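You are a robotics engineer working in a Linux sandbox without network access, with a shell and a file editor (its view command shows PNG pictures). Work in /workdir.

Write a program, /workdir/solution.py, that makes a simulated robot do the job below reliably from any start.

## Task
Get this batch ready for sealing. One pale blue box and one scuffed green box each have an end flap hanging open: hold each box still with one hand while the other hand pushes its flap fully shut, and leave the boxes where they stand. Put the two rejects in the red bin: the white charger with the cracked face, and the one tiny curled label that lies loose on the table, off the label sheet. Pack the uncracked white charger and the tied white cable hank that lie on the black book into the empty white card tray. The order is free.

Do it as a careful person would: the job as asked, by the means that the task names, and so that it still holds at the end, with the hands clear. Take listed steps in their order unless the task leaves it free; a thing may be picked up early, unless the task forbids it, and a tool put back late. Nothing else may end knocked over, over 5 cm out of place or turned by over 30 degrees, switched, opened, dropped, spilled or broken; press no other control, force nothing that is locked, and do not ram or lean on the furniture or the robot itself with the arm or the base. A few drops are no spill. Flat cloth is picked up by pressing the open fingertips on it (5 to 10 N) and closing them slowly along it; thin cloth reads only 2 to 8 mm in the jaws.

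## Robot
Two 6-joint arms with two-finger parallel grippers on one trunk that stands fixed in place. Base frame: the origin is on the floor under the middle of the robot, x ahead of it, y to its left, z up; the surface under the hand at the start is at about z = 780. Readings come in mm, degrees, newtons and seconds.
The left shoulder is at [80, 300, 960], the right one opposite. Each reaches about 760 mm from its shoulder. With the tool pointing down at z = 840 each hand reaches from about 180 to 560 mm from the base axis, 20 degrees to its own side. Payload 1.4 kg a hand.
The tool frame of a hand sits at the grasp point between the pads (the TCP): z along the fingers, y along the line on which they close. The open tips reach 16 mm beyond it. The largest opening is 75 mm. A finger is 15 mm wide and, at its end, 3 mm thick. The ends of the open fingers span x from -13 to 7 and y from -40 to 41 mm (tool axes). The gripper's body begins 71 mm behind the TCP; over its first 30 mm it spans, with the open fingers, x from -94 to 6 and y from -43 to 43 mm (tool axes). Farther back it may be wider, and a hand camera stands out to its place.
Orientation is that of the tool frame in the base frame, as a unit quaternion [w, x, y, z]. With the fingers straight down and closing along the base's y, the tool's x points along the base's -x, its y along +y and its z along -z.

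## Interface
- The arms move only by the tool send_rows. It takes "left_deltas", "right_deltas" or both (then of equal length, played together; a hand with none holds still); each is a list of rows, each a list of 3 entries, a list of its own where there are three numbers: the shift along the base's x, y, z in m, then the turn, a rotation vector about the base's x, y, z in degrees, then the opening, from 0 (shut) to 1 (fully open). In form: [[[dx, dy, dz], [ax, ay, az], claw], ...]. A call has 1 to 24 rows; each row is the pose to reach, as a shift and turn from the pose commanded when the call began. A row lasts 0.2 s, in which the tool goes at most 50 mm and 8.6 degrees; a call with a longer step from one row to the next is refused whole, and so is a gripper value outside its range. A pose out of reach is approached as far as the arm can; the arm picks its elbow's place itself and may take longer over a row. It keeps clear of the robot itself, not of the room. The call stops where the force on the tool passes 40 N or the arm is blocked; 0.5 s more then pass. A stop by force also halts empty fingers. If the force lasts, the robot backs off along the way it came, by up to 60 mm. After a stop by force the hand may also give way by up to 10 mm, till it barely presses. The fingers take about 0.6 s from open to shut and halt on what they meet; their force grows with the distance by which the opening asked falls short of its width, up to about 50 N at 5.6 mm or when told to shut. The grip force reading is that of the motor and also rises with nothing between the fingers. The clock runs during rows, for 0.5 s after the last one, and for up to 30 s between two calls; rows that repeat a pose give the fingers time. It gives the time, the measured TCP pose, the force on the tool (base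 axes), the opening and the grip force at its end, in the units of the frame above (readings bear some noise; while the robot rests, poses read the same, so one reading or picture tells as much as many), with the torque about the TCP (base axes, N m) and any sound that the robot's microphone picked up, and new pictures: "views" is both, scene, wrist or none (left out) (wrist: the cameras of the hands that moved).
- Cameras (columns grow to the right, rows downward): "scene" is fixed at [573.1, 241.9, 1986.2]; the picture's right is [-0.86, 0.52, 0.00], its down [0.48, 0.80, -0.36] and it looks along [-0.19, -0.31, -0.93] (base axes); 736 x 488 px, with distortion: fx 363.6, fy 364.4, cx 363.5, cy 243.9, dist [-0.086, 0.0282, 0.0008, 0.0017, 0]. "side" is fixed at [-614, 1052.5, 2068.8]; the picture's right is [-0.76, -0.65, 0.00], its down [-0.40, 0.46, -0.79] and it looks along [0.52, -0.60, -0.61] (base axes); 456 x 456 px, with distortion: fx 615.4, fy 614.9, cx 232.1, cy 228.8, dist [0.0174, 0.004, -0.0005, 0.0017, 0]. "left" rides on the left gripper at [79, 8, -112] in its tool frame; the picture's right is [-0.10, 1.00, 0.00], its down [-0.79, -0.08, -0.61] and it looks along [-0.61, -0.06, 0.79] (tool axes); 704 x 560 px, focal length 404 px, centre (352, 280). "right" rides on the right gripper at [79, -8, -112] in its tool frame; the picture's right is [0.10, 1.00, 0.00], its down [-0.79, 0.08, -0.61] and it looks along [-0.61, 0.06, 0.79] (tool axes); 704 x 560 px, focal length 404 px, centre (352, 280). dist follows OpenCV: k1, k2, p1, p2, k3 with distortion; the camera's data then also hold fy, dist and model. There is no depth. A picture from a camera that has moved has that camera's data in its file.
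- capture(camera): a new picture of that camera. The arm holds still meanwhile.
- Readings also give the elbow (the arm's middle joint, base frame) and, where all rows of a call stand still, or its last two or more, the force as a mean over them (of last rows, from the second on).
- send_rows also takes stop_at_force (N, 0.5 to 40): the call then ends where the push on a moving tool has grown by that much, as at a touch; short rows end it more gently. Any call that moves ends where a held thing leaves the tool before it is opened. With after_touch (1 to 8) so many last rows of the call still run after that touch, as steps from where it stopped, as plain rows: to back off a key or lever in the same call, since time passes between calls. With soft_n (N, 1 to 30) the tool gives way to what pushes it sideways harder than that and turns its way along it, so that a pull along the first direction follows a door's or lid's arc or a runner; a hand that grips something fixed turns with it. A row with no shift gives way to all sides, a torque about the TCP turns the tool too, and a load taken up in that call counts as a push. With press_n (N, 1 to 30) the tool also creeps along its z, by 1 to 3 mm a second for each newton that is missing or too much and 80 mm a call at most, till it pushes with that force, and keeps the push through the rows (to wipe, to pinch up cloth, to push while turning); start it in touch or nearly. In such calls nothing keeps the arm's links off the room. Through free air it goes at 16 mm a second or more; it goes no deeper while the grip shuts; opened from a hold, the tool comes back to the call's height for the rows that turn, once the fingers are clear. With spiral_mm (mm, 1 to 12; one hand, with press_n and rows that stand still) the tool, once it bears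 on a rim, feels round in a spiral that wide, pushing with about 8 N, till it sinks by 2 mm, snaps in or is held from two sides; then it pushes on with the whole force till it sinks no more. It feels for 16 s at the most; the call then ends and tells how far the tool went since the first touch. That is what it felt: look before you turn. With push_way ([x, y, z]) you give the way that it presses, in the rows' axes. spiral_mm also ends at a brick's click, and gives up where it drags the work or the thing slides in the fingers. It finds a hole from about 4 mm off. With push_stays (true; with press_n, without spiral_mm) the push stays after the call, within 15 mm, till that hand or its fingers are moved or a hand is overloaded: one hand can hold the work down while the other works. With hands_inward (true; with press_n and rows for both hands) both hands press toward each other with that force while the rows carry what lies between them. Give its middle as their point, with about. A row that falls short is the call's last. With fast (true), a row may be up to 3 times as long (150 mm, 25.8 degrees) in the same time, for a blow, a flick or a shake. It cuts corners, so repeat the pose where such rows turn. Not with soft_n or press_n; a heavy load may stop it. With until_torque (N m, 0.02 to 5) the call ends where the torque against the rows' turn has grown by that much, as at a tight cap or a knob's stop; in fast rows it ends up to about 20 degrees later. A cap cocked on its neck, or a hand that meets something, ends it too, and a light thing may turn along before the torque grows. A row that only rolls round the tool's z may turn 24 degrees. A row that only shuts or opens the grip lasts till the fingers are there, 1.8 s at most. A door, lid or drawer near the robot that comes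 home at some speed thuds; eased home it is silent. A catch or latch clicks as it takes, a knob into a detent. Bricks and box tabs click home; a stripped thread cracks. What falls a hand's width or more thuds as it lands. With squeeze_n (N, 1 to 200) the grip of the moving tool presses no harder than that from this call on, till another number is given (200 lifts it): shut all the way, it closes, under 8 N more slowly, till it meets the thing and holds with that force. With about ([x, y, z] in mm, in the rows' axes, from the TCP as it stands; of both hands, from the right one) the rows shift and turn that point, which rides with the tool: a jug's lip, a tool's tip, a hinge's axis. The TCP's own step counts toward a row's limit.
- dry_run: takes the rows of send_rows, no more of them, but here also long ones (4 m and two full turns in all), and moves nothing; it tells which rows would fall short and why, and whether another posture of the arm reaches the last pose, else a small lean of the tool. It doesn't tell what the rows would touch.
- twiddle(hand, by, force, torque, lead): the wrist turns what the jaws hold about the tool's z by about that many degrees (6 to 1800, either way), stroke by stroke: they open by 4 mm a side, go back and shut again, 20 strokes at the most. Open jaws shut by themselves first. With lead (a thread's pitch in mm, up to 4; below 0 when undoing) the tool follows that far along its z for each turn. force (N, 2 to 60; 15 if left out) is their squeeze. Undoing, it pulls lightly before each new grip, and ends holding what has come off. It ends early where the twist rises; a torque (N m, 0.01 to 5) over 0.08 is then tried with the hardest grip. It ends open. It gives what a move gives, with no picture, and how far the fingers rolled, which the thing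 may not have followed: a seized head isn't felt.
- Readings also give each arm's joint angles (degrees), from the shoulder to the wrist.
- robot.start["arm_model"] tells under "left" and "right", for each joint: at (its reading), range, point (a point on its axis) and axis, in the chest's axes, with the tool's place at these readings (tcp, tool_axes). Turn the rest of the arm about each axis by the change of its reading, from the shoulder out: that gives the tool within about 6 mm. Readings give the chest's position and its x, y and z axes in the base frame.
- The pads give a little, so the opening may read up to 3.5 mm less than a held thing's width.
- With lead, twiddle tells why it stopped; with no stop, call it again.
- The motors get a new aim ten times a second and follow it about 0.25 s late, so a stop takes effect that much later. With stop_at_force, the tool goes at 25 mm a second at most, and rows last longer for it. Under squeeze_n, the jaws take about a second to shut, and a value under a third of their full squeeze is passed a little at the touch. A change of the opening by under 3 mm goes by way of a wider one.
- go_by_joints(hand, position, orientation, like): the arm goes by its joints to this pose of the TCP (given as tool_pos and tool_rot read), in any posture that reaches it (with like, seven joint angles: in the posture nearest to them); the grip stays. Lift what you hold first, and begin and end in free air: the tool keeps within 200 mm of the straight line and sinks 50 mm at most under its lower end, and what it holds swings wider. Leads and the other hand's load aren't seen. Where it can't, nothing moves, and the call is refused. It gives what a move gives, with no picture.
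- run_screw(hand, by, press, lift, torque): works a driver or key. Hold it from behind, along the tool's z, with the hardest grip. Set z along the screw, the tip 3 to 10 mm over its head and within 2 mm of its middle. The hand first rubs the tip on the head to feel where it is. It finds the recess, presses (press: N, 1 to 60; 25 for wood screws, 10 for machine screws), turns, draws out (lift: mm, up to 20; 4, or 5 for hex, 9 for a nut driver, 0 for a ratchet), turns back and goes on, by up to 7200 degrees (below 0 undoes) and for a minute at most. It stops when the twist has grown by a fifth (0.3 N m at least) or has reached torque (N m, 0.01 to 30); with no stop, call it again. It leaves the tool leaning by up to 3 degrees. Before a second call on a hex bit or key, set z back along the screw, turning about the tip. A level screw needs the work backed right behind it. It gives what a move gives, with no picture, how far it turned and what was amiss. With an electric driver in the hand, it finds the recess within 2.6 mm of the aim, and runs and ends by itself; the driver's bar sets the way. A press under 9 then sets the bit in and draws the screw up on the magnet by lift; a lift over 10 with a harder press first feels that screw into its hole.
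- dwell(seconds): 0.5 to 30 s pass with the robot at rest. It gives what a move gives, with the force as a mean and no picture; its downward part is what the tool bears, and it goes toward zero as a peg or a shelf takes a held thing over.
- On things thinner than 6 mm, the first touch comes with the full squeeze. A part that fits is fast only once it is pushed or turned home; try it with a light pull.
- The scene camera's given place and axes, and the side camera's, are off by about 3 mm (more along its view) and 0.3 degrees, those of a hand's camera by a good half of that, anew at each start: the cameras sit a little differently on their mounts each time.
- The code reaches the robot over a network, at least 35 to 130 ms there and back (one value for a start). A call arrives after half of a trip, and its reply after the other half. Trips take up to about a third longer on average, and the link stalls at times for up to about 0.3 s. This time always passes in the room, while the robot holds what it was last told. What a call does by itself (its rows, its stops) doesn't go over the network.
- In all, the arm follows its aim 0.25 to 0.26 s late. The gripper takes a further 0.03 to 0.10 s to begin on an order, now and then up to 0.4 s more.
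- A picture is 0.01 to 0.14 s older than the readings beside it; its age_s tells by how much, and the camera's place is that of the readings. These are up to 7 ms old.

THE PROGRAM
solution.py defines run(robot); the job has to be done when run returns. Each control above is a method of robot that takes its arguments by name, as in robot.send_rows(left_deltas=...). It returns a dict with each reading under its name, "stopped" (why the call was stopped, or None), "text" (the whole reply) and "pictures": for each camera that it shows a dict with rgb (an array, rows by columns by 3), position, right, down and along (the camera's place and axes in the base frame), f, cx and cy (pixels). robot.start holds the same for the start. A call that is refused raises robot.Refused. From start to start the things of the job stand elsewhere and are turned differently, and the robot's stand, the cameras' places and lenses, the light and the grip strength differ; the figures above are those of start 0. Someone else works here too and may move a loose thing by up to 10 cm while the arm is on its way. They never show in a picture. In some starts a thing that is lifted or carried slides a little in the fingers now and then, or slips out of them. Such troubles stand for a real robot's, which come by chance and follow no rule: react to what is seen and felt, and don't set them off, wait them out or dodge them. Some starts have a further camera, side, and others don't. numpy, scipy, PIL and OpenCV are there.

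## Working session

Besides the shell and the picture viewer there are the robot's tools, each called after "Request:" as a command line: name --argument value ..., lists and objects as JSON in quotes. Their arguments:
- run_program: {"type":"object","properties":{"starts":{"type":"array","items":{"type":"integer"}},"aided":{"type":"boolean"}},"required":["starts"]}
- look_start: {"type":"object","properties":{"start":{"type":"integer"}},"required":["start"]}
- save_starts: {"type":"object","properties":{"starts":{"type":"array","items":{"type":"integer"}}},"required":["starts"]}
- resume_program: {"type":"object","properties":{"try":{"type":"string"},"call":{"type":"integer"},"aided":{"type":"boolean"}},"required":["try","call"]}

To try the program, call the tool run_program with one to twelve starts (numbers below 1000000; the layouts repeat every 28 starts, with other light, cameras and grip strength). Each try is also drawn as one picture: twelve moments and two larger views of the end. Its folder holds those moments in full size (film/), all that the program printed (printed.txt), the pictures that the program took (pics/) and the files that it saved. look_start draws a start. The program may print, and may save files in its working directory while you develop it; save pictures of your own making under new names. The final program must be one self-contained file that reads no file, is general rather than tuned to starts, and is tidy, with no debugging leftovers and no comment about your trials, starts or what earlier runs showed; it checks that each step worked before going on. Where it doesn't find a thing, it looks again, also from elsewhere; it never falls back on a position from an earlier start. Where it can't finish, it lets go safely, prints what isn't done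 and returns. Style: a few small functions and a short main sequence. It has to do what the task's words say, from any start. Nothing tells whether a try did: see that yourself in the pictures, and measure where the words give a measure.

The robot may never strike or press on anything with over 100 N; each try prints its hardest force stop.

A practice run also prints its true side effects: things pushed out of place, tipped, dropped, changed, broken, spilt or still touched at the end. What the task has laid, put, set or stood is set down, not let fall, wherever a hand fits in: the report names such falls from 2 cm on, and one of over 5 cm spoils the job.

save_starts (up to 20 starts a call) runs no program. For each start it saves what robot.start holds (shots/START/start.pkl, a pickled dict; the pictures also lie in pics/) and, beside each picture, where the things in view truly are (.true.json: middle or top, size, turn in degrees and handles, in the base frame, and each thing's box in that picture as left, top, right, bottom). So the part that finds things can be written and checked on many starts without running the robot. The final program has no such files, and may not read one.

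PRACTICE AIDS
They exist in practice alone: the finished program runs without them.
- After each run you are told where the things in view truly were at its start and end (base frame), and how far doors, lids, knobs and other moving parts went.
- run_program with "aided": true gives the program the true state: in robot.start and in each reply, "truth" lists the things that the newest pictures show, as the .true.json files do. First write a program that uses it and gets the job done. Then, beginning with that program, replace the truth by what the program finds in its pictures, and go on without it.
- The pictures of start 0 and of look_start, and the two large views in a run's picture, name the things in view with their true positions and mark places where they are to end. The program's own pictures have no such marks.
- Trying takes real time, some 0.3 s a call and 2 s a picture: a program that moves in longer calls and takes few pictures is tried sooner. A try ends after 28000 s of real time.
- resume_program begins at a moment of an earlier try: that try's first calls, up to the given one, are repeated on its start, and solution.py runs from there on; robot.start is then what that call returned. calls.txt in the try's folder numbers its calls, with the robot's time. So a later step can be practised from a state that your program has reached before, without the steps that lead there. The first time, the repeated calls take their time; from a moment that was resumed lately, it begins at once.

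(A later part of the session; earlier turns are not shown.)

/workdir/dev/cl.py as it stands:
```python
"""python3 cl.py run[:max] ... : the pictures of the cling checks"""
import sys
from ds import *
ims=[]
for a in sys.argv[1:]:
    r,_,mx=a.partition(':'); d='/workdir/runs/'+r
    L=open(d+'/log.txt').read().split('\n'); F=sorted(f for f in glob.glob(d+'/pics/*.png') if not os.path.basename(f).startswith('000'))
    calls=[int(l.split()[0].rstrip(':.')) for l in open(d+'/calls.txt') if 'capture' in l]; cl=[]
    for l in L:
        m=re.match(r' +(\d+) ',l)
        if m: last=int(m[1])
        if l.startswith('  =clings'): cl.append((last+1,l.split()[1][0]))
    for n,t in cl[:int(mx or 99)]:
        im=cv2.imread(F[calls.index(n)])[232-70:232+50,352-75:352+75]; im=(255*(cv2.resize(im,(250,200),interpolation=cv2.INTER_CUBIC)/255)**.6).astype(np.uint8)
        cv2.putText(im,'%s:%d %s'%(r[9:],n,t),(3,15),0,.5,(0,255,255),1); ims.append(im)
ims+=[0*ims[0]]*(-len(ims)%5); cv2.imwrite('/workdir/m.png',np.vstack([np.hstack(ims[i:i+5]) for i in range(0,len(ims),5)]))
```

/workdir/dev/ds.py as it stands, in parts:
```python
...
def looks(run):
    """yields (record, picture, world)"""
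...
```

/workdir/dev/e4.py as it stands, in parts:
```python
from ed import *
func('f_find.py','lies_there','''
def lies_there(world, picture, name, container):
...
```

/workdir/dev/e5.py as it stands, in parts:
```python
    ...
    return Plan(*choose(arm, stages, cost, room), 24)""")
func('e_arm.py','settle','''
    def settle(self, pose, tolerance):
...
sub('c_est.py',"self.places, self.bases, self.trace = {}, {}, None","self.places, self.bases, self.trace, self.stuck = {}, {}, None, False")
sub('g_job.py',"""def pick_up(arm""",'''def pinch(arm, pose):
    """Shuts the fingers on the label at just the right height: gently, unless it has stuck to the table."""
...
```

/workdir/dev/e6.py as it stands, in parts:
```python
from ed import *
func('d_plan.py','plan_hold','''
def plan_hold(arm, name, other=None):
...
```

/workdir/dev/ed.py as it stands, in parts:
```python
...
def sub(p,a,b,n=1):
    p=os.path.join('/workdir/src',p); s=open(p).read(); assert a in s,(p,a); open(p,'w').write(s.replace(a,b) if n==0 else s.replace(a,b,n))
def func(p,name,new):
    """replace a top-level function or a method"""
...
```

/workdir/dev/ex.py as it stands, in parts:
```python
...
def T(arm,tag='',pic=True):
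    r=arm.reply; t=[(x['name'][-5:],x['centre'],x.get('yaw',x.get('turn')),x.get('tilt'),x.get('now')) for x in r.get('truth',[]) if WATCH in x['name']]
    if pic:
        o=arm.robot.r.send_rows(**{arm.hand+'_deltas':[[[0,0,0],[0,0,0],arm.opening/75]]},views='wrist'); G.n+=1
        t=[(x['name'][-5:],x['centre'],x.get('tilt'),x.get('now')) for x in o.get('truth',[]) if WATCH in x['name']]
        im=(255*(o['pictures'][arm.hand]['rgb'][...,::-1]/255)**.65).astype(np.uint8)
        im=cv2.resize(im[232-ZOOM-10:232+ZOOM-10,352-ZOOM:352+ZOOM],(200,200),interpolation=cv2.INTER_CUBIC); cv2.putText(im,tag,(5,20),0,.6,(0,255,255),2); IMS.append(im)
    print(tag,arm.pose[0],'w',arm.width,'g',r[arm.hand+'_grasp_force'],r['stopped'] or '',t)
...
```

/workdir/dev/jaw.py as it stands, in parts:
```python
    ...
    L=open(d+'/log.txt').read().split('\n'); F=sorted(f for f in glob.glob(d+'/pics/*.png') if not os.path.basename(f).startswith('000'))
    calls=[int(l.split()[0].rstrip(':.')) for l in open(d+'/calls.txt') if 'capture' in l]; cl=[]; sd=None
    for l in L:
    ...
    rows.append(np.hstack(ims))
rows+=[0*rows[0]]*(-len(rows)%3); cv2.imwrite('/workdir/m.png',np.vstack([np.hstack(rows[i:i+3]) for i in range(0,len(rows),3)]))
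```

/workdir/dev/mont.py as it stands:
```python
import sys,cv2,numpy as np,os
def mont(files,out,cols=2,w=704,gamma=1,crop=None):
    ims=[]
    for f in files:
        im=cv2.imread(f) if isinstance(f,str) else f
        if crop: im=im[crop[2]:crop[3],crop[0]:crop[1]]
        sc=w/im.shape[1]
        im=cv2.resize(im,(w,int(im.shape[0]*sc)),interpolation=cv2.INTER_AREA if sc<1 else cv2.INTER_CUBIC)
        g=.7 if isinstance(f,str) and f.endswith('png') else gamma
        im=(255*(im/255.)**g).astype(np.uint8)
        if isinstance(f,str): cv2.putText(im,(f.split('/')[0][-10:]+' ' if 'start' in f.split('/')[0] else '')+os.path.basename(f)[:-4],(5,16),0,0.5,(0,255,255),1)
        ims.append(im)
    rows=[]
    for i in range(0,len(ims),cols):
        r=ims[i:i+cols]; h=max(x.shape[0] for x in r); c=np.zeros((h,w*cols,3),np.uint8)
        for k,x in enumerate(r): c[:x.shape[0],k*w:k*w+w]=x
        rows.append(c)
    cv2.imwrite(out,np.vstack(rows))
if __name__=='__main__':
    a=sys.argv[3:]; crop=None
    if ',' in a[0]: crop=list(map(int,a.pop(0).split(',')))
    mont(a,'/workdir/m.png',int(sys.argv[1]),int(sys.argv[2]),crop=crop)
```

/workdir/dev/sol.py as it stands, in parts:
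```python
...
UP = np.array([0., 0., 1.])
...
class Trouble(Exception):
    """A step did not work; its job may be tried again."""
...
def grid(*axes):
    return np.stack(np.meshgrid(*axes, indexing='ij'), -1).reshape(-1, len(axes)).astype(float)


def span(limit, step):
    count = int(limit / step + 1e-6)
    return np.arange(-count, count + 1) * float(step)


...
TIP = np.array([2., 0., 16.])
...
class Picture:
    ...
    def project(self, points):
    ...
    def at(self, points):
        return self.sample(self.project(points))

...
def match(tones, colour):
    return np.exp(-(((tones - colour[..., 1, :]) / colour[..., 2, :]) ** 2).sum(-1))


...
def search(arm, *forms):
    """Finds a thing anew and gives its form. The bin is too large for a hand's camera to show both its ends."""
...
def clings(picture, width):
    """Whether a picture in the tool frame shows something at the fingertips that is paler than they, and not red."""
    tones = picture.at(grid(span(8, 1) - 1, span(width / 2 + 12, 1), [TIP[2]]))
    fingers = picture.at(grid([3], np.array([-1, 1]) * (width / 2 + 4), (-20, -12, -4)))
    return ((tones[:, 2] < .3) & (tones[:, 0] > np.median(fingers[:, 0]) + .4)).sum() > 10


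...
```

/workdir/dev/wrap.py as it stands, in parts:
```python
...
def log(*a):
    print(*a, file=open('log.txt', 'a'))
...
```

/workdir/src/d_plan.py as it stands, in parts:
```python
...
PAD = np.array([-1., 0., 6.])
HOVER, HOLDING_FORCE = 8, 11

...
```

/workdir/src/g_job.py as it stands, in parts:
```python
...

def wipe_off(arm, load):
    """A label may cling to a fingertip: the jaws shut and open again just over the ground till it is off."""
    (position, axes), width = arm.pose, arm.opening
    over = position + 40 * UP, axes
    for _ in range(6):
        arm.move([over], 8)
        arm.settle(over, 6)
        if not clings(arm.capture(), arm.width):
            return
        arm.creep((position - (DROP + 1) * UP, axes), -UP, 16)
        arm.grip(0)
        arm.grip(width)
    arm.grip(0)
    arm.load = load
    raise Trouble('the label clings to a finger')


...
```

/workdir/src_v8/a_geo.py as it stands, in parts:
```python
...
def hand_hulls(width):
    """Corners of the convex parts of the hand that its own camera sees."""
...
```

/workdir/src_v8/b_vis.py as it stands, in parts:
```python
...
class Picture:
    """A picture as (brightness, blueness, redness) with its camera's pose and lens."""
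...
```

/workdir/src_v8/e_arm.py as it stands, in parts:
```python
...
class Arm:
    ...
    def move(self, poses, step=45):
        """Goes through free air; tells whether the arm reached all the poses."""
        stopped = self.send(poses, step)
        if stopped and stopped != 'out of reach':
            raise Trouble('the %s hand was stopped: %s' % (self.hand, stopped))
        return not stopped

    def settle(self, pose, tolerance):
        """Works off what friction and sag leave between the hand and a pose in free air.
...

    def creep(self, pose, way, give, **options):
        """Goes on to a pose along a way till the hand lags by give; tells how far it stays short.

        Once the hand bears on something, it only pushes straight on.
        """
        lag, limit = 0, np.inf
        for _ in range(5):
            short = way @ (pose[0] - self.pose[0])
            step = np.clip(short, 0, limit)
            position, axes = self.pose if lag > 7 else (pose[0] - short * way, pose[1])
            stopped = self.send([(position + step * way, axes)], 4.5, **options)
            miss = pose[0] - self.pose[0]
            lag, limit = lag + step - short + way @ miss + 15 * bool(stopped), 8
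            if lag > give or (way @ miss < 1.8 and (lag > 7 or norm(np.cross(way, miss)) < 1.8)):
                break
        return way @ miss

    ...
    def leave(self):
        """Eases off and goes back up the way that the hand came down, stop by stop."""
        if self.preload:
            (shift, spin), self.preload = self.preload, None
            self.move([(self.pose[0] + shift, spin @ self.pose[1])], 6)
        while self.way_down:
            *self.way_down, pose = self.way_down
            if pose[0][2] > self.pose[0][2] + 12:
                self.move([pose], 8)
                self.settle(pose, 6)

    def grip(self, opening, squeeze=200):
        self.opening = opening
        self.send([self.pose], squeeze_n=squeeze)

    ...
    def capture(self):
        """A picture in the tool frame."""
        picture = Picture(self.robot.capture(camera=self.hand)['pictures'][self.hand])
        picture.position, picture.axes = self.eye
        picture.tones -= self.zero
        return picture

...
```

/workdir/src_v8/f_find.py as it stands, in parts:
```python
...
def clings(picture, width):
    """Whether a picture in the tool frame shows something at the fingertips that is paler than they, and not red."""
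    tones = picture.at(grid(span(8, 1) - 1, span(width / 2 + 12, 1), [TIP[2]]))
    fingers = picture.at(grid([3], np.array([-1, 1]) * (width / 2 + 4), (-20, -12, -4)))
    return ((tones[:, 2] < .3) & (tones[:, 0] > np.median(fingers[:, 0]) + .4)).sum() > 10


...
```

```bash
cd /workdir/dev; python3 - <<'E'
from ed import *
func('g_job.py','wipe_off','''def wipe_off(arm, load):
    """A label may cling to a fingertip: the jaws shut and open again just over the ground till it is off."""
    (position, axes), width = arm.pose, arm.opening
    for _ in range(6):
        arm.go((position + 40 * UP, axes), 6)
        if not clings(arm.capture(), arm.width):
            return
        arm.go((position - DROP * UP, axes), 2.5)
        arm.grip(0)
        arm.grip(width)
    arm.grip(0)
    arm.load = load
    raise Trouble('the label clings to a finger')
''')
sub('d_plan.py','HOVER, HOLDING_FORCE = 8, 11','HOVER, DROP, HOLDING_FORCE = 8, 12, 11')
sub('e_arm.py','''    def creep(self''','''    def go(self, pose, tolerance):
        """Goes slowly to a pose in free air."""
        self.move([pose], 8)
        self.settle(pose, tolerance)

    def creep(self''')
sub('e_arm.py','''                self.move([pose], 8)
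                self.settle(pose, 6)
''','''                self.go(pose, 6)
''')
E
sh mk.sh
cat > b.py <<'E'
def body(robot, left, right, world):
    arm = right; p, R = arm.pose
    p = np.r_[p[:2], 814]
    T(arm, 'start')
    arm.move([(p, R)], 6); arm.settle((p, R), 2); T(arm, 'at')
    arm.grip(32); T(arm, 'open')
    for _ in range(8):
        arm.go((p + 40 * UP, R), 6)
        if not clings(arm.capture(), arm.width): break
        arm.go((p - DROP * UP, R), 2.5)
        arm.grip(0)
        arm.grip(32); T(arm, 'open')
    T(arm, 'end')
E
python3 ex.py 057_start154 59 b.py; grep -n "clings" ../runs/057_start147/log.txt | head -3; sed -n 120,150p ../runs/057_start147/log.txt | cut -c1-120 | grep -v "best\|look\|in_place"
```

```text
120:  =clings True
122:!! set_down right bin the label clings to a finger
158:  =clings True
  =clings True
    68 187.9 r 1 [ 444.2 -592.4  850.2] err [ 1.8 -0.7  4.6] 0.5 F [ 1.9 -0.4 -0.6] w 0.0 G 
!! set_down right bin the label clings to a finger
    69 188.9 r 1 [ 444.4 -592.6  869.7] err [ 0.1  0.4 -2.5] 0.4 F [-2.5  1.8 -2.2] w 0.0  
    70 190.5 r 1 [ 451.7 -594.2  901.5] err [-0.2 -0.8 -0.2] 0.2 F [ 7.2 -4.3 -0.1] w 0.0  
    71 192.1 r 1 [ 452.6 -588.4  933.9] err [ 0.6 -1.6 -1.6] 0.4 F [ 0.7 -0.8 -1.6] w 0.0  
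    72 193.2 r 1 [ 452.4 -585.9  946.1] err [ 0.6 -0.9  3.3] 0.5 F [ 5.8 -3.2  2.2] w 0.0  
    73 194.4 r 1 [ 450.8 -580.4  972.2] err [-0.3 -0.3 -0. ] 0.2 F [-2.  -0.4 -1.4] w 0.0  
> set_down right bin @73
  plan_set_down right bin [ 444.4 -592.6  805.7] head 56 tilt -10 lean 0 w 32 cost 6 slack 9 2.6s
    74 198.1 r 2 [ 450.1 -580.   972.4] err [ 0.4 -0.5 -0.1] 0.3 F [ 3.5 -2.4 -0.3] w 0.0  
    76 200.2 r 2 [ 452.  -585.8  946.3] err [-0.1  3.6 10.7] 1.6 F [-0.4  0.7  0.6] w 0.0  
    77 201.1 r 1 [ 452.  -585.8  946.3] err [ 0.8  2.  -1.9] 0.5 F [-10.5   4.8  -3.9] w 0.0  
    79 202.9 r 1 [ 452.  -588.1  934. ] err [ 0.6 -0.9  2.8] 0.6 F [-5.   2.6 -0.4] w 0.0 G 
    80 203.8 r 1 [ 452.  -588.1  934. ] err [-0.4 -0.4 -2.6] 0.6 F [-2.5  2.2 -0.7] w 0.0 G 
    81 205.8 r 1 [ 451.2 -594.   901.6] err [0.7 0.3 1.9] 0.4 F [ 3.1 -0.4 -0.2] w 0.0 G 
    82 206.6 r 1 [ 451.2 -594.   901.6] err [-0.6  0.6 -1.4] 0.2 F [-6.3  3.2 -2. ] w 0.0 G 
    83 208.7 r 1 [ 444.4 -592.6  869.7] err [ 0.8 -0.7  1.1] 0.2 F [-1.5  1.6  0.4] w 0.0 G 
    84 210.9 r 1 [ 444.4 -592.6  837.7] err [ 1.7 -2.   1.7] 0.3 F [0.6 0.1 1.9] w 0.0 G 
    85 211.7 r 1 [ 444.4 -592.6  837.7] err [-1.5  0.6 -2.6] 0.9 F [-4.9  2.  -0.1] w 0.0 G 
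    86 213.7 r 1 [ 444.4 -592.6  805.7] err [ 1.6 -0.8  3.3] 0.6 F [-1.2  0.   1.7] w 0.0 G 
    87 214.7 r 1 [ 444.4 -592.6  805.7] err [-2.5  1.1 -3.4] 0.5 F [ 3.9 -0.3  0.7] w 0.0 G 
    88 215.5 r 1 [ 444.4 -592.6  802.2] err [-1.9  0.5  0.4] 0.4 F [-6.5  2.6  0.5] w 0.0 G 
```

Request:
resume_program --try "057_start154" --call 59 --aided true

```text
start 154: the program ran to its end; ended at 191 s after 18 calls; force stops 0; side effects: none; picture: runs/068_start154/film.png
truly, at the start (base frame, mm): unsealed speaker box middle [570.0, -110.0, 811.0], turned -90.0 degrees; flap of the unsealed speaker box middle [479.0, -110.0, 801.0], turned to 51.4 degrees (shut 0.0, open 70.0); scuffed charger box middle [420.0, 60.0, 799.0], turned 0.0 degrees; flap of the scuffed charger box middle [420.0, -28.0, 802.0], turned to 47.6 degrees (shut 0.0, open 70.0); cracked wall charger middle [526.0, -216.0, 793.0], turned -162.0 degrees; reject bin top [483.0, -430.0, 784.0], turned 161.0 degrees; curled stray label middle [480.0, -250.0, 780.0], turned -90.0 degrees; wall charger middle [514.0, 407.0, 806.0], turned -127.0 degrees; card tray inside top [600.0, 33.0, 782.0], turned -121.0 degrees; tied cable hank middle [587.0, 324.0, 801.0], turned 116.0 degrees; rear flap of the scuffed charger box middle [420.0, 134.0, 796.0], turned to 0.0 degrees (shut 0.0, open 70.0); tally book middle [550.0, 370.0, 786.0], turned 0.0 degrees; curled stray label end middle [474.0, -250.0, 784.0], turned to -64.0 degrees (shut 0.0, open 90.0); reject bin middle [483.0, -430.0, 842.0], turned 161.0 degrees; card tray middle [600.0, 33.0, 793.0], turned -121.0 degrees; flap of the sealed speaker box marked f middle [708.0, -331.0, 874.0], turned to -0.0 degrees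 (shut 0.0, open 70.0)
truly, at the end (base frame, mm): unsealed speaker box middle [570.0, -110.0, 811.0], turned -90.0 degrees; flap of the unsealed speaker box middle [479.0, -110.0, 801.0], turned to 51.4 degrees (shut 0.0, open 70.0); scuffed charger box middle [420.0, 60.0, 799.0], turned 0.0 degrees; flap of the scuffed charger box middle [420.0, -28.0, 802.0], turned to 47.6 degrees (shut 0.0, open 70.0); cracked wall charger middle [526.0, -216.0, 793.0], turned -162.0 degrees; reject bin top [483.0, -430.0, 784.0], turned 160.0 degrees; curled stray label middle [457.0, -458.0, 784.0], turned -110.0 degrees; wall charger middle [514.0, 407.0, 806.0], turned -127.0 degrees; card tray inside top [600.0, 33.0, 782.0], turned -121.0 degrees; tied cable hank middle [587.0, 324.0, 801.0], turned 116.0 degrees; reject bin middle [483.0, -430.0, 842.0], turned 160.0 degrees; curled stray label end middle [464.0, -460.0, 788.0], turned to 53.1 degrees (shut 0.0, open 90.0); flap of the loosely sealed speaker box middle [707.0, -422.0, 874.0], turned to -0.0 degrees (shut 0.0, open 70.0); flap of the sealed speaker box marked e middle [708.0, -416.0, 812.0], turned to 0.0 degrees (shut 0.0, open 70.0); flap of the sealed speaker box marked f middle [708.0, -331.0, 874.0], turned to -0.0 degrees (shut 0.0, open 70.0); seal label middle [707.0, -329.0, 837.0], turned 97.0 degrees
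truly, parts that move: flap of the unsealed speaker box turns from 0 (shut) to 70 (open) degrees: 51.4 at the start, 51.4 to 51.4 on the way, 51.4 at the end; flap of the scuffed charger box turns from 0 (shut) to 70 (open) degrees: 47.6 at the start, 47.6 to 47.6 on the way, 47.6 at the end; rear flap of the scuffed charger box turns from 0 (shut) to 70 (open) degrees: 0 at the start, 0 to 0 on the way, 0 at the end; curled stray label end turns from 0 (shut) to 90 (open) degrees: -64 at the start, -64 to 98.2 on the way, 53.1 at the end; flap of the sealed speaker box marked f turns from 0 (shut) to 70 (open) degrees: -0 at the start, -0 to -0 on the way, -0 at the end; flap of the sealed speaker box marked e turns from 0 (shut) to 70 (open) degrees: 0 at the start, 0 to 0 on the way, 0 at the end; flap of the loosely sealed speaker box turns from 0 (shut) to 70 (open) degrees: -0 at the start, -0 to -0 on the way, -0 at the end; flap of the sealed speaker box marked d turns from 0 (shut) to 70 (open) degrees: 0 at the start, 0 to 0 on the way, 0 at the end
start [ 480.3 -449.2  806.6] w 0.0 g 43.3  [('label', [474.0, -455.0, 794.0], 144, None), ('l end', [479.0, -454.0, 797.0], None, 98.2)]
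at [ 479.6 -449.7  813.5] w 0.0 g 42.3  [('label', [474.0, -454.0, 799.0], 144, None), ('l end', [479.0, -454.0, 803.0], None, 95.3)]
open [ 480.5 -449.4  813.5] w 32.0 g 0.1  [('label', [458.0, -451.0, 798.0], 81, None), ('l end', [466.0, -450.0, 797.0], None, 60.9)]
open [ 478.8 -448.6  800.2] w 32.0 g 0.0  [('label', [457.0, -458.0, 784.0], 180, None), ('l end', [464.0, -460.0, 788.0], None, 53.1)]
end [ 480.8 -450.6  855.2] w 32.0 g 0.0  [('label', [457.0, -458.0, 784.0], 180, None), ('l end', [464.0, -460.0, 788.0], None, 53.1)]
```

```bash
cd /workdir/dev; python3 ex.py 057_start147 86 b.py
```

```text
(no output)
```

Request:
resume_program --try "057_start147" --call 86 --aided true

```text
start 147: the program ran to its end; ended at 224 s after 11 calls; force stops 0; side effects: label stray is still touched; label stray end is still touched; picture: runs/069_start147/film.png
truly, at the start (base frame, mm): unsealed speaker box middle [520.0, -160.0, 811.0], turned -90.0 degrees; flap of the unsealed speaker box middle [429.0, -160.0, 801.0], turned to 51.4 degrees (shut 0.0, open 70.0); scuffed charger box middle [370.0, 10.0, 799.0], turned 0.0 degrees; flap of the scuffed charger box middle [370.0, -78.0, 802.0], turned to 47.6 degrees (shut 0.0, open 70.0); cracked wall charger middle [521.0, -322.0, 793.0], turned -5.0 degrees; reject bin top [452.0, -576.0, 784.0], turned 146.0 degrees; curled stray label middle [430.0, -300.0, 780.0], turned -90.0 degrees; wall charger middle [486.0, 349.0, 806.0], turned 170.0 degrees; card tray inside top [577.0, 113.0, 782.0], turned -94.0 degrees; tied cable hank middle [518.0, 254.0, 801.0], turned -89.0 degrees; tally book middle [500.0, 320.0, 786.0], turned 0.0 degrees; pocket speaker middle [526.0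, -160.0, 805.0], turned -90.0 degrees; rear flap of the scuffed charger box middle [370.0, 84.0, 796.0], turned to 0.0 degrees (shut 0.0, open 70.0); flap of the sealed charger box marked c middle [652.0, -271.0, 832.0], turned to 0.0 degrees (shut 0.0, open 70.0); seal label middle [646.0, -269.0, 811.0], turned 97.0 degrees; seal label middle [648.0, -258.0, 820.0], turned -83.0 degrees
truly, at the end (base frame, mm): unsealed speaker box middle [520.0, -160.0, 811.0], turned -90.0 degrees; flap of the unsealed speaker box middle [429.0, -160.0, 801.0], turned to 51.4 degrees (shut 0.0, open 70.0); scuffed charger box middle [370.0, 10.0, 799.0], turned 0.0 degrees; flap of the scuffed charger box middle [370.0, -78.0, 802.0], turned to 47.6 degrees (shut 0.0, open 70.0); cracked wall charger middle [521.0, -322.0, 793.0], turned -5.0 degrees; reject bin top [452.0, -576.0, 784.0], turned 146.0 degrees; curled stray label middle [422.0, -591.0, 832.0], turned 61.0 degrees; wall charger middle [486.0, 349.0, 806.0], turned 170.0 degrees; card tray inside top [577.0, 113.0, 782.0], turned -94.0 degrees; tied cable hank middle [518.0, 254.0, 801.0], turned -89.0 degrees; curled stray label end middle [430.0, -592.0, 831.0], turned to 60.1 degrees (shut 0.0, open 90.0); reject bin middle [452.0, -576.0, 842.0], turned 146.0 degrees; flap of the loosely sealed speaker box middle [657.0, -472.0, 874.0], turned to -0.0 degrees (shut 0.0, open 70.0); seal end of the sealed speaker box marked f middle [661.0, -382.0, 903.0], turned to 90.0 degrees (shut 0.0, open 90.0); loosely sealed speaker box middle [722.0, -466.0, 872.0], turned -85.0 degrees; sealed speaker box marked e middle [723.0, -460.0, 811.0], turned -84.0 degrees
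truly, parts that move: flap of the unsealed speaker box turns from 0 (shut) to 70 (open) degrees: 51.4 at the start, 51.4 to 51.4 on the way, 51.4 at the end; flap of the scuffed charger box turns from 0 (shut) to 70 (open) degrees: 47.6 at the start, 47.6 to 47.6 on the way, 47.6 at the end; rear flap of the scuffed charger box turns from 0 (shut) to 70 (open) degrees: 0 at the start, 0 to 0 on the way, 0 at the end; flap of the sealed charger box marked c turns from 0 (shut) to 70 (open) degrees: 0 at the start, 0 to 0 on the way, 0 at the end; seal end of the sealed speaker box marked f turns from 0 (shut) to 90 (open) degrees: 90 at the start, 90 to 90 on the way, 90 at the end; curled stray label end turns from 0 (shut) to 90 (open) degrees: 59.8 at the start, 59.8 to 60.1 on the way, 60.1 at the end; flap of the loosely sealed speaker box turns from 0 (shut) to 70 (open) degrees: -0 at the start, -0 to -0 on the way, -0 at the end
start [ 445.5 -593.8  807.2] w 0.0 g 55.2  [('label', [438.0, -594.0, 791.0], 178, None)]
at [ 444.8 -593.5  813. ] w 0.0 g 54.8  [('label', [438.0, -594.0, 797.0], 172, None)]
open [ 445.3 -593.5  814.4] w 31.9 g 0.2  [('label', [422.0, -591.0, 795.0], 82, None), ('l end', [429.0, -592.0, 795.0], None, 59.8)]
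end [ 445.4 -593.9  851. ] w 31.9 g 0.1  [('label', [422.0, -591.0, 832.0], 81, None), ('l end', [429.0, -592.0, 831.0], None, 60.1)]
```

```bash
cd /workdir/dev; python3 cl.py 069_start147 068_start154 063_start154 061_start154 057_start147 057_start154
```

```text
Traceback (most recent call last):
  File "/workdir/dev/cl.py", line 14, in <module>
    im=cv2.imread(F[calls.index(n)])[232-70:232+50,352-75:352+75]; im=(255*(cv2.resize(im,(250,200),interpolation=cv2.INTER_CUBIC)/255)**.6).astype(np.uint8)
                    ~~~~~~~~~~~^^^
ValueError: 9 is not in list
```

View /workdir/runs/069_start147/x.png

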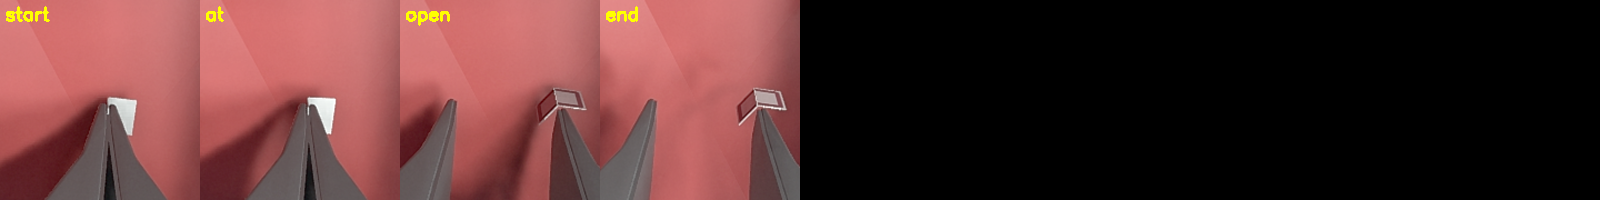

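```bash
cd /workdir/dev; ls ../runs/069_start147/pics ../runs/066_start154/pics | grep png | tr '\n' ' '; cat ds.py; python3 - <<'E'
import re
s=open('/workdir/src/b_vis.py').read()
m=re.search(r'^class Picture.*?(?=^def )',s,re.S|re.M); print(m.group(0))
s=open('/workdir/src/a_geo.py').read()
m=re.search(r'^def hand_hulls.*?(?=^def |\Z)',s,re.S|re.M); print(m.group(0) if m else '')
print(s[s.index('TIP = ')-900:s.index('TIP = ')+200])
E
```

```text
077_right.png 081_right.png 083_right.png 086_right.png 088_right.png 093_right.png 095_right.png 097_right.png 099_right.png 101_right.png 109_right.png 114_right.png 117_right.png 119_right.png 120_right.png from tv import *
from mont import mont
import pickle,glob,json,os,re
def looks(run):
    """yields (record, picture, world)"""
    D='/workdir/runs/'+run; L=pickle.load(open(D+'/looks.pkl','rb'))
    F=sorted(f for f in glob.glob(D+'/pics/*.png') if not os.path.basename(f).startswith('000'))
    zero={l['cam']:l['arm']['zero'] for l in L if l['arm']}; eye={l['cam']:l['arm']['eye'] for l in L if l['arm']}
    for l in L:
        if 'k' not in l: continue
        def get(l=l):
            f=F[l['k']]; assert l['cam'] in f,(f,l['cam'])
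            d=json.load(open(f[:-4]+'.json')); d['rgb']=cv2.imread(f)[...,::-1].copy(); p=Picture(d); p.rgb=d['rgb']
            W=World(); W.__dict__.update(l['world'])
            if l['arm']:
                a=l['arm']; p.position,p.axes=eye[l['cam']]; p.tones-=zero[l['cam']]
                for h in hand_hulls(75 if not a['zero'].any() else a['width']): p.blank(h,4)
                if a['load']: ld=Load(*a['load'][:3],None); p.raw=p.tones.copy(); p.blank(corners(ld),14)
            p.position,p.axes=l['position'],l['axes']
            if not l['arm']: p.tones-=table_tone([p])
            return p,W
        yield l,get
def truth_of(run): return load_start(int(run.split('start')[1])%28)[1]
def rect(p,place,z,rx,ry,res):
    X,Y=np.meshgrid(np.arange(-rx,rx,res),np.arange(-ry,ry,res))
    P=np.stack([X,Y,0*X],-1)@rot('z',place[2]).T+(*place[:2],z); uv=p.project(P).astype(np.float32)-.5
    return cv2.remap(p.rgb[...,::-1].copy(),uv[...,0],uv[...,1],cv2.INTER_CUBIC)
def bests(run,name):
    o={}
    for l in open('/workdir/runs/%s/log.txt'%run):
        m=re.match(r'  best (\d+) %s \[(.*?)\] ([-\d.]+)'%name,l)
        if m: o.setdefault(int(m[1]),(np.array(m[2].split(),float),float(m[3])))
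    return o
class Picture:
    """A picture as (brightness, blueness, redness) with its camera's pose and lens."""

    def __init__(self, data):
        self.position = np.array(data['position'], float)
        self.axes = np.array([data[k] for k in ('right', 'down', 'along')], float).T
        self.focal = np.array([data['f'], data.get('fy', data['f'])])
        self.centre = np.array([data['cx'], data['cy']])
        self.dist = data.get('dist', np.zeros(5))
        red, green, blue = np.log(data['rgb'].astype(np.float32) + 10).transpose(2, 0, 1)
        tones = np.dstack([(red + green + blue) / 3, blue - (red + green) / 2, red - green])
        self.tones = cv2.GaussianBlur(tones, (0, 0), .6)

    def project(self, points):
        seen = (points - self.position) @ self.axes
        depth = np.maximum(seen[..., 2], 1e-3)
        x, y = np.clip(seen[..., 0] / depth, -2, 2), np.clip(seen[..., 1] / depth, -2, 2)
        k1, k2, p1, p2, k3 = self.dist
        r = x * x + y * y
        gain = 1 + r * (k1 + r * (k2 + r * k3)) + 2 * (p1 * y + p2 * x)
        return self.centre + self.focal * np.stack([x * gain + p2 * r, y * gain + p1 * r], -1)

    def sample(self, pixels):
        """Tones at these pixels; nan where the picture shows nothing."""
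        flat = pixels.reshape(-1, 2).astype(np.float32) - .5
        sheet = np.resize(flat, (len(flat) // 2048 + 1, 2048, 2))
        tones = cv2.remap(self.tones, sheet, None, cv2.INTER_LINEAR, borderValue=(np.nan,) * 3)
        return tones.reshape(-1, 3)[:len(flat)].reshape(pixels.shape[:-1] + (3,))

    def at(self, points):
        return self.sample(self.project(points))

    def blank(self, points, margin):
        """Blanks out the part of the picture that these points cover."""
        hull = cv2.convexHull(self.project(points).astype(np.int32))
        mask = cv2.fillConvexPoly(np.zeros(self.tones.shape[:2], np.uint8), hull, 1)
        self.tones[cv2.polylines(mask, [hull], True, 1, 2 * margin) > 0] = np.nan

    def pixel_size(self, point):
        return norm(point - self.position) / self.focal[0]



def hand_hulls(width):
    """Corners of the convex parts of the hand that its own camera sees."""
    fingers = [np.array([(x, side * (width / 2 + y), z) for z, *xs, thick in finger_sections(depths)
                         for x in xs for y in (0, thick)])
               for depths in ((17, -10), (-10, -55)) for side in (-1, 1)]
    return fingers + [grid((-95, 6), (-width / 2 - 26, width / 2 + 26), (-55, -70)),
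                      grid((-95, 7), (-46, 46), (-62, -100))]



[s], [t]]
        count = int(np.ceil(2 * b.half[k] / spacing)) if b.half[k] > 2 else 0
        for i in range(count):
            middle = (one + two + along * ((2 * i + 1) / count - 1)) * b.half
            middle[2] -= b.dip * ((k, s, t) == (0, -1, 1))
            pieces.append((middle, along * b.half / count, one, two))
    return np.array(pieces).transpose(1, 0, 2)


def hidden(points, eye, b):
    """Whether a block lies between the eye and each point."""
    start = (eye - b.centre) @ b.axes
    ray = (points - eye) @ b.axes + 1e-9
    cuts = (np.array([-1, 1])[:, None, None] * np.maximum(b.half - 1, .01) - start) / ray
    enter, leave = cuts.min(0).max(-1), cuts.max(0).min(-1)
    return (enter < leave) & (enter < .99) & (leave > 0)


# ---------------------------------------------------------------- the arms

DOWN = np.diag([-1., 1., -1.])
WRIST = np.array([-44.2, 0., -166.1])
TIP = np.array([2., 0., 16.])
UPPER_ARM, FOREARM, NECK = 264., 252.2, 74.
# How the joints give, in N mm a degree, from the shoulder out.
STIFFNESS = (1400, 1400, 1400, 210, 175, 175)


def root(hand)
```

```bash
cd /workdir/dev; ls -la ../runs/069_start147/ ../runs/069_start147/pics | head -30; cat ../runs/069_start147/calls.txt | tail -12; cat > cl2.py <<'E'
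from ds import *
def checks(r):
    d='/workdir/runs/'+r
    L=open(d+'/log.txt').read().split('\n'); F=sorted(f for f in glob.glob(d+'/pics/*.png') if not os.path.basename(f).startswith('000'))
    calls=[int(l.split()[0].rstrip(':.')) for l in open(d+'/calls.txt') if 'capture' in l]
    K=pickle.load(open(d+'/looks.pkl','rb')); a=[l['arm'] for l in K if l['arm'] and l['cam']=='right'][-1]
    for l in L:
        m=re.match(r' +(\d+) ',l)
        if m: last=int(m[1])
        if l.startswith('  =clings'): yield r+':%d'%(last+1),F[calls.index(last+1)],a['eye'],a['zero'],l.split()[1]=='True'
data=[]
for r in sorted(os.listdir('/workdir/runs')):
    if re.match(r'0(4[5-9]|5[0-57])_',r):
        try: data+=list(checks(r))
        except Exception as e: print(r,repr(e)[:50])
pickle.dump(data,open('cl.pkl','wb')); print(len(data),sum(d[-1] for d in data))
E
python3 cl2.py
```

```text
../runs/069_start147/:
total 1372
drwxr-xr-x   4 agent agent    4096 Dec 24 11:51 .
drwxr-xr-x 145 agent agent    4096 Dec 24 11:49 ..
-rw-r--r--   1 agent agent    1951 Jan  1  1970 calls.txt
drwxr-xr-x   2 agent agent    4096 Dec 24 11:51 film
-rw-r--r--   1 agent agent 1056737 Jan  1  1970 film.png
-rw-r--r--   1 agent agent     571 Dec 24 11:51 log.txt
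-rw-r--r--   1 agent agent       5 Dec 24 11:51 looks.pkl
drwxr-xr-x   2 agent agent    4096 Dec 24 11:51 pics
-rw-r--r--   1 agent agent     446 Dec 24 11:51 printed.txt
-rw-r--r--   1 agent agent  123162 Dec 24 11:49 solution.py
-rw-r--r--   1 agent agent  186020 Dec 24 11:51 x.png

../runs/069_start147/pics:
total 2012
drwxr-xr-x 2 agent agent   4096 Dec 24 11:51 .
drwxr-xr-x 4 agent agent   4096 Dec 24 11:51 ..
-rw-r--r-- 1 agent agent    196 Jan  1  1970 109_right.json
-rw-r--r-- 1 agent agent 396065 Jan  1  1970 109_right.png
-rw-r--r-- 1 agent agent    195 Jan  1  1970 114_right.json
-rw-r--r-- 1 agent agent 397208 Jan  1  1970 114_right.png
-rw-r--r-- 1 agent agent    196 Jan  1  1970 117_right.json
-rw-r--r-- 1 agent agent 398871 Jan  1  1970 117_right.png
-rw-r--r-- 1 agent agent    196 Jan  1  1970 119_right.json
-rw-r--r-- 1 agent agent 414490 Jan  1  1970 119_right.png
-rw-r--r-- 1 agent agent    195 Jan  1  1970 120_right.json
-rw-r--r-- 1 agent agent 413799 Jan  1  1970 120_right.png
86 213.9 s send_rows
87 214.7 s send_rows
88 215.8 s send_rows
89 216.6 s send_rows
90 217.4 s send_rows
91 218.3 s send_rows
92 219.1 s send_rows
93 220.1 s send_rows
94 220.9 s send_rows
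95 222.6 s send_rows
96 222.7 s capture
97 223.6 s send_rows
045_start48 IndexError('list index out of range')
046_start48 IndexError('list index out of range')
048_start53 IndexError('list index out of range')
049_start53 IndexError('list index out of range')
050_start53 IndexError('list index out of range')
39 11
```

```bash
cd /workdir/dev; cat > cl3.py <<'E'
from ds import *
data=pickle.load(open('cl.pkl','rb'))
ez={d[0].split('start')[1].split(':')[0]:d[2:4] for d in data}
def pics(r): return sorted(glob.glob('/workdir/runs/%s/pics/*.png'%r))
for r,ks,pos in (('069_start147',(2,3),1),('066_start154',(2,3,4,5,7,9),1),('063_start154',(2,4),1),('061_start154',(5,),1),('068_start154',(2,3),1),('068_start154',(-1,),0),('064_start147',(-1,),0),('067_start154',(-1,),0)):
    for k in ks: data.append((r+':k%d'%k,pics(r)[k],*ez[r[9:]],bool(pos)))
def rule(picture,width):
    tones = picture.at(grid(span(12, 1) - 2, span(width / 2 + 14, 1), [TIP[2]]))
    fingers = picture.at(grid([3], np.array([-1, 1]) * (width / 2 + 4), (-20, -12, -4)))
    fl=np.median(tones[:,2]); fb=np.median(fingers[:,0])
    return [round(float(fl),2),round(float(np.median(tones[:,0])-fb),2),round(float(np.median(fingers[:,2])),2)]+[int(((tones[:,2]<a*fl)&(tones[:,0]>fb+b)).sum()) for a,b in ((.4,.4),(.5,.3),(.5,.5),(.6,.3),(.6,.5),(.7,.5))]
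ims=[]
for tag,f,eye,zero,pos in data:
    d=json.load(open(f[:-4]+'.json')); d['rgb']=cv2.imread(f)[...,::-1].copy(); p=Picture(d); p.position,p.axes=eye; p.tones-=zero
    print(tag[:3]+tag[9:],'POS' if pos else '   ',int(clings(p,32)),rule(p,32))
    im=d['rgb'][...,::-1].copy(); im=(255*(im/255)**.6).astype(np.uint8)
    cv2.polylines(im,[p.project(np.array([(-14,-30,16),(-14,30,16),(10,30,16),(10,-30,16)])).astype(np.int32)],True,(0,255,0),1)
    im=im[232-65:232+45,352-100:352+100].copy(); cv2.putText(im,tag[1:3]+'_'+tag[9:],(3,12),0,.45,(0,255,255),1); ims.append(im)
ims+=[0*ims[0]]*(-len(ims)%7); cv2.imwrite('/workdir/m.png',np.vstack([np.hstack(ims[i:i+7]) for i in range(0,len(ims),7)]))
E
python3 cl3.py
```

```text
05256:65     0 [0.96, 0.24, 0.0, 0, 0, 0, 0, 0, 1]
05257:67     0 [0.88, 0.59, 0.27, 0, 0, 0, 3, 0, 1]
05258:59     0 [1.04, 0.4, 0.16, 0, 0, 0, 0, 0, 0]
05262:70     0 [1.05, 0.97, 0.48, 8, 57, 26, 60, 29, 49]
05269:71     0 [0.96, 0.08, 0.12, 0, 1, 0, 2, 0, 7]
05285:68     0 [0.88, 0.57, 0.28, 0, 0, 0, 3, 0, 18]
054106:61     0 [0.96, 0.08, -0.01, 0, 0, 0, 0, 0, 0]
054107:63     0 [0.83, 0.26, -0.0, 0, 0, 0, 0, 0, 0]
054108:67     0 [0.7, 0.13, 0.27, 2, 11, 0, 16, 0, 0]
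054109:66     0 [1.06, 0.47, 0.27, 0, 0, 0, 0, 0, 0]
054110:64     0 [0.77, 0.14, 0.09, 0, 12, 0, 12, 0, 0]
054110:121     0 [0.83, 0.16, 0.03, 0, 0, 0, 0, 0, 0]
054111:70     0 [0.73, 0.0, 0.77, 0, 0, 0, 0, 0, 0]
054113:66     0 [0.87, 0.57, 0.23, 0, 1, 0, 11, 6, 31]
054118:69     0 [1.05, 0.97, 0.47, 9, 49, 16, 56, 23, 39]
055109:66     0 [1.06, 0.53, 0.29, 0, 0, 0, 0, 0, 0]
055110:64     0 [0.83, 0.19, 0.06, 0, 0, 0, 0, 0, 0]
055111:69     0 [0.96, 0.22, -0.03, 0, 0, 0, 0, 0, 0]
055137:70     0 [1.05, 0.47, 0.27, 0, 0, 0, 0, 0, 0]
055139:65     0 [0.96, 0.25, -0.02, 0, 0, 0, 0, 0, 0]
057141:65     0 [0.88, 0.21, 0.22, 13, 15, 15, 37, 35, 60]
057144:71     0 [0.93, 0.21, 0.06, 0, 0, 0, 0, 0, 0]
057146:71     0 [1.06, 0.95, 0.5, 0, 30, 6, 50, 13, 28]
057147:67 POS 1 [0.87, 0.27, 0.07, 41, 52, 43, 56, 46, 46]
057147:95 POS 1 [0.87, 0.28, 0.09, 58, 60, 56, 60, 56, 56]
057147:118 POS 1 [0.86, 0.29, 0.06, 98, 106, 91, 107, 91, 91]
057147:139 POS 1 [0.87, 0.26, 0.07, 56, 58, 54, 61, 56, 56]
057147:156 POS 1 [-0.0, 0.45, -0.01, 151, 257, 111, 257, 111, 111]
057147:178 POS 1 [0.86, 0.3, 0.07, 54, 56, 53, 56, 53, 53]
057147:198 POS 1 [0.86, 0.3, 0.07, 55, 57, 53, 57, 53, 53]
057147:221 POS 1 [0.87, 0.3, 0.06, 55, 57, 53, 57, 53, 53]
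057147:245 POS 1 [0.87, 0.28, 0.08, 56, 62, 55, 62, 55, 55]
057147:261 POS 1 [0.0, 0.45, -0.01, 148, 236, 113, 236, 113, 113]
057147:418     0 [0.91, 0.25, 0.03, 0, 10, 0, 12, 2, 5]
057153:67     0 [0.92, 0.12, 0.16, 0, 1, 0, 3, 2, 13]
057154:64 POS 1 [0.77, 0.39, 0.09, 107, 116, 103, 117, 104, 104]
057154:88     0 [0.82, 0.36, 0.09, 0, 11, 0, 11, 0, 0]
057165:70     0 [1.06, 0.6, 0.27, 0, 0, 0, 0, 0, 0]
057166:63     0 [0.81, 0.18, 0.06, 0, 0, 0, 0, 0, 0]
069147:k2 POS 0 [0.9, 0.14, 0.15, 30, 36, 27, 41, 29, 29]
069147:k3 POS 0 [0.87, 0.32, 0.07, 36, 42, 33, 45, 34, 35]
066154:k2 POS 1 [0.82, 0.21, 0.19, 76, 83, 74, 85, 74, 75]
066154:k3 POS 1 [0.81, 0.22, 0.19, 28, 34, 33, 34, 33, 34]
066154:k4 POS 1 [0.78, 0.28, 0.18, 28, 50, 49, 58, 54, 58]
066154:k5 POS 1 [0.84, 0.22, 0.2, 19, 50, 45, 60, 46, 48]
066154:k7 POS 1 [0.82, 0.19, 0.18, 95, 105, 91, 113, 95, 98]
066154:k9 POS 1 [0.84, 0.19, 0.19, 71, 73, 69, 74, 69, 69]
063154:k2 POS 1 [0.83, 0.18, 0.18, 74, 77, 71, 81, 72, 76]
063154:k4 POS 1 [0.74, 0.47, 0.07, 96, 109, 95, 112, 98, 100]
061154:k5 POS 1 [0.77, 0.36, 0.11, 44, 50, 47, 55, 51, 54]
068154:k2 POS 1 [0.84, 0.21, 0.21, 28, 45, 17, 53, 20, 20]
068154:k3 POS 1 [0.76, 0.37, 0.09, 46, 61, 49, 67, 50, 50]
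068154:k-1     0 [0.76, 0.37, 0.09, 0, 0, 0, 0, 0, 0]
064147:k-1     0 [0.87, 0.28, 0.05, 0, 0, 0, 0, 0, 0]
067154:k-1     1 [0.75, 0.27, 0.2, 69, 70, 70, 72, 71, 73]
```

View /workdir/m.png

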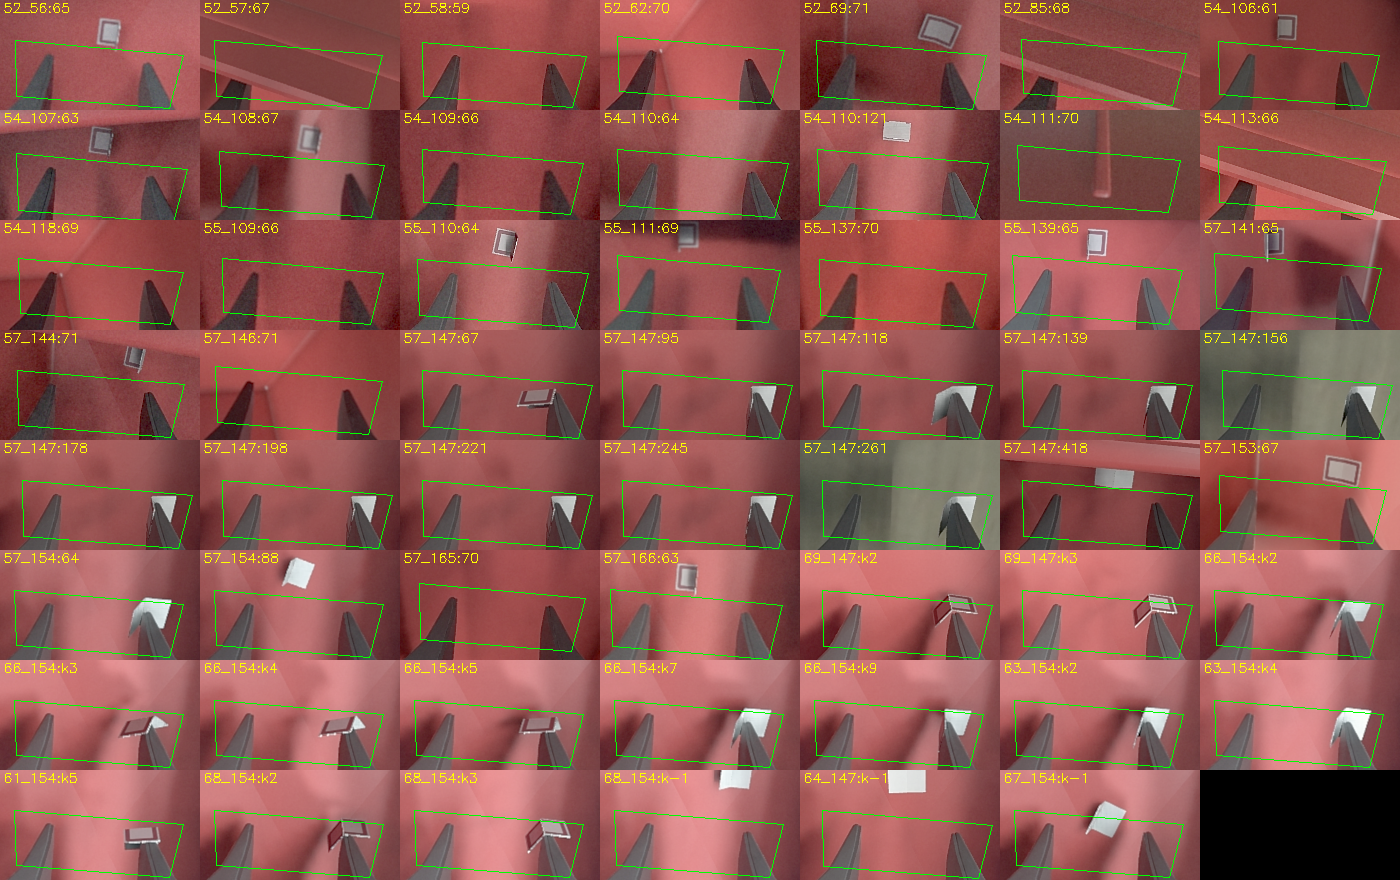

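```bash
cd /workdir/dev; python3 - <<'E'
from ed import *
sub('f_find.py','grid(span(8, 1) - 1, span(width / 2 + 12, 1), [TIP[2]])','grid(span(11, 1) - 1, span(width / 2 + 14, 1), [TIP[2]])')
sub('f_find.py','(tones[:, 2] < .3) & (tones[:, 0] > np.median(fingers[:, 0]) + .4)).sum() > 10','(tones[:, 2] < .35) & (tones[:, 0] > np.median(fingers[:, 0]) + .4)).sum() > 10')
s=open('cl3.py').read()
s=s.replace('span(12, 1) - 2','span(11, 1) - 1').replace('tones[:,2]<a*fl','tones[:,2]<a').replace('((.4,.4),(.5,.3),(.5,.5),(.6,.3),(.6,.5),(.7,.5))','((.35,.4),(.4,.45))')
open('cl3.py','w').write(s)
E
sh mk.sh; python3 cl3.py | awk '{printf "%s %s %s %s | ", $1, ($2=="POS"?"P":"-"), $(NF-1), $NF; if (NR%5==0) print ""}'
```

```text
05256:65 - 0, 0] | 05257:67 - 0, 0] | 05258:59 - 0, 0] | 05262:70 - 0, 2] | 05269:71 - 0, 0] | 
05285:68 - 0, 0] | 054106:61 - 0, 0] | 054107:63 - 0, 0] | 054108:67 - 4, 0] | 054109:66 - 0, 0] | 
054110:64 - 0, 0] | 054110:121 - 0, 0] | 054111:70 - 0, 0] | 054113:66 - 0, 0] | 054118:69 - 0, 1] | 
055109:66 - 0, 0] | 055110:64 - 0, 0] | 055111:69 - 0, 0] | 055137:70 - 0, 0] | 055139:65 - 0, 0] | 
057141:65 - 13, 15] | 057144:71 - 0, 0] | 057146:71 - 0, 0] | 057147:67 P 41, 43] | 057147:95 P 58, 56] | 
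057147:118 P 98, 95] | 057147:139 P 56, 54] | 057147:156 P 733, 684] | 057147:178 P 54, 53] | 057147:198 P 55, 53] | 
057147:221 P 55, 54] | 057147:245 P 56, 55] | 057147:261 P 748, 695] | 057147:418 - 0, 0] | 057153:67 - 0, 0] | 
057154:64 P 107, 105] | 057154:88 - 0, 0] | 057165:70 - 0, 0] | 057166:63 - 0, 0] | 069147:k2 P 28, 33] | 
069147:k3 P 36, 35] | 066154:k2 P 76, 76] | 066154:k3 P 30, 33] | 066154:k4 P 30, 51] | 066154:k5 P 22, 47] | 
066154:k7 P 96, 95] | 066154:k9 P 71, 71] | 063154:k2 P 74, 73] | 063154:k4 P 97, 100] | 061154:k5 P 47, 50] | 
068154:k2 P 30, 30] | 068154:k3 P 53, 51] | 068154:k-1 - 0, 0] | 064147:k-1 - 0, 0] | 067154:k-1 - 70, 71] | 
```

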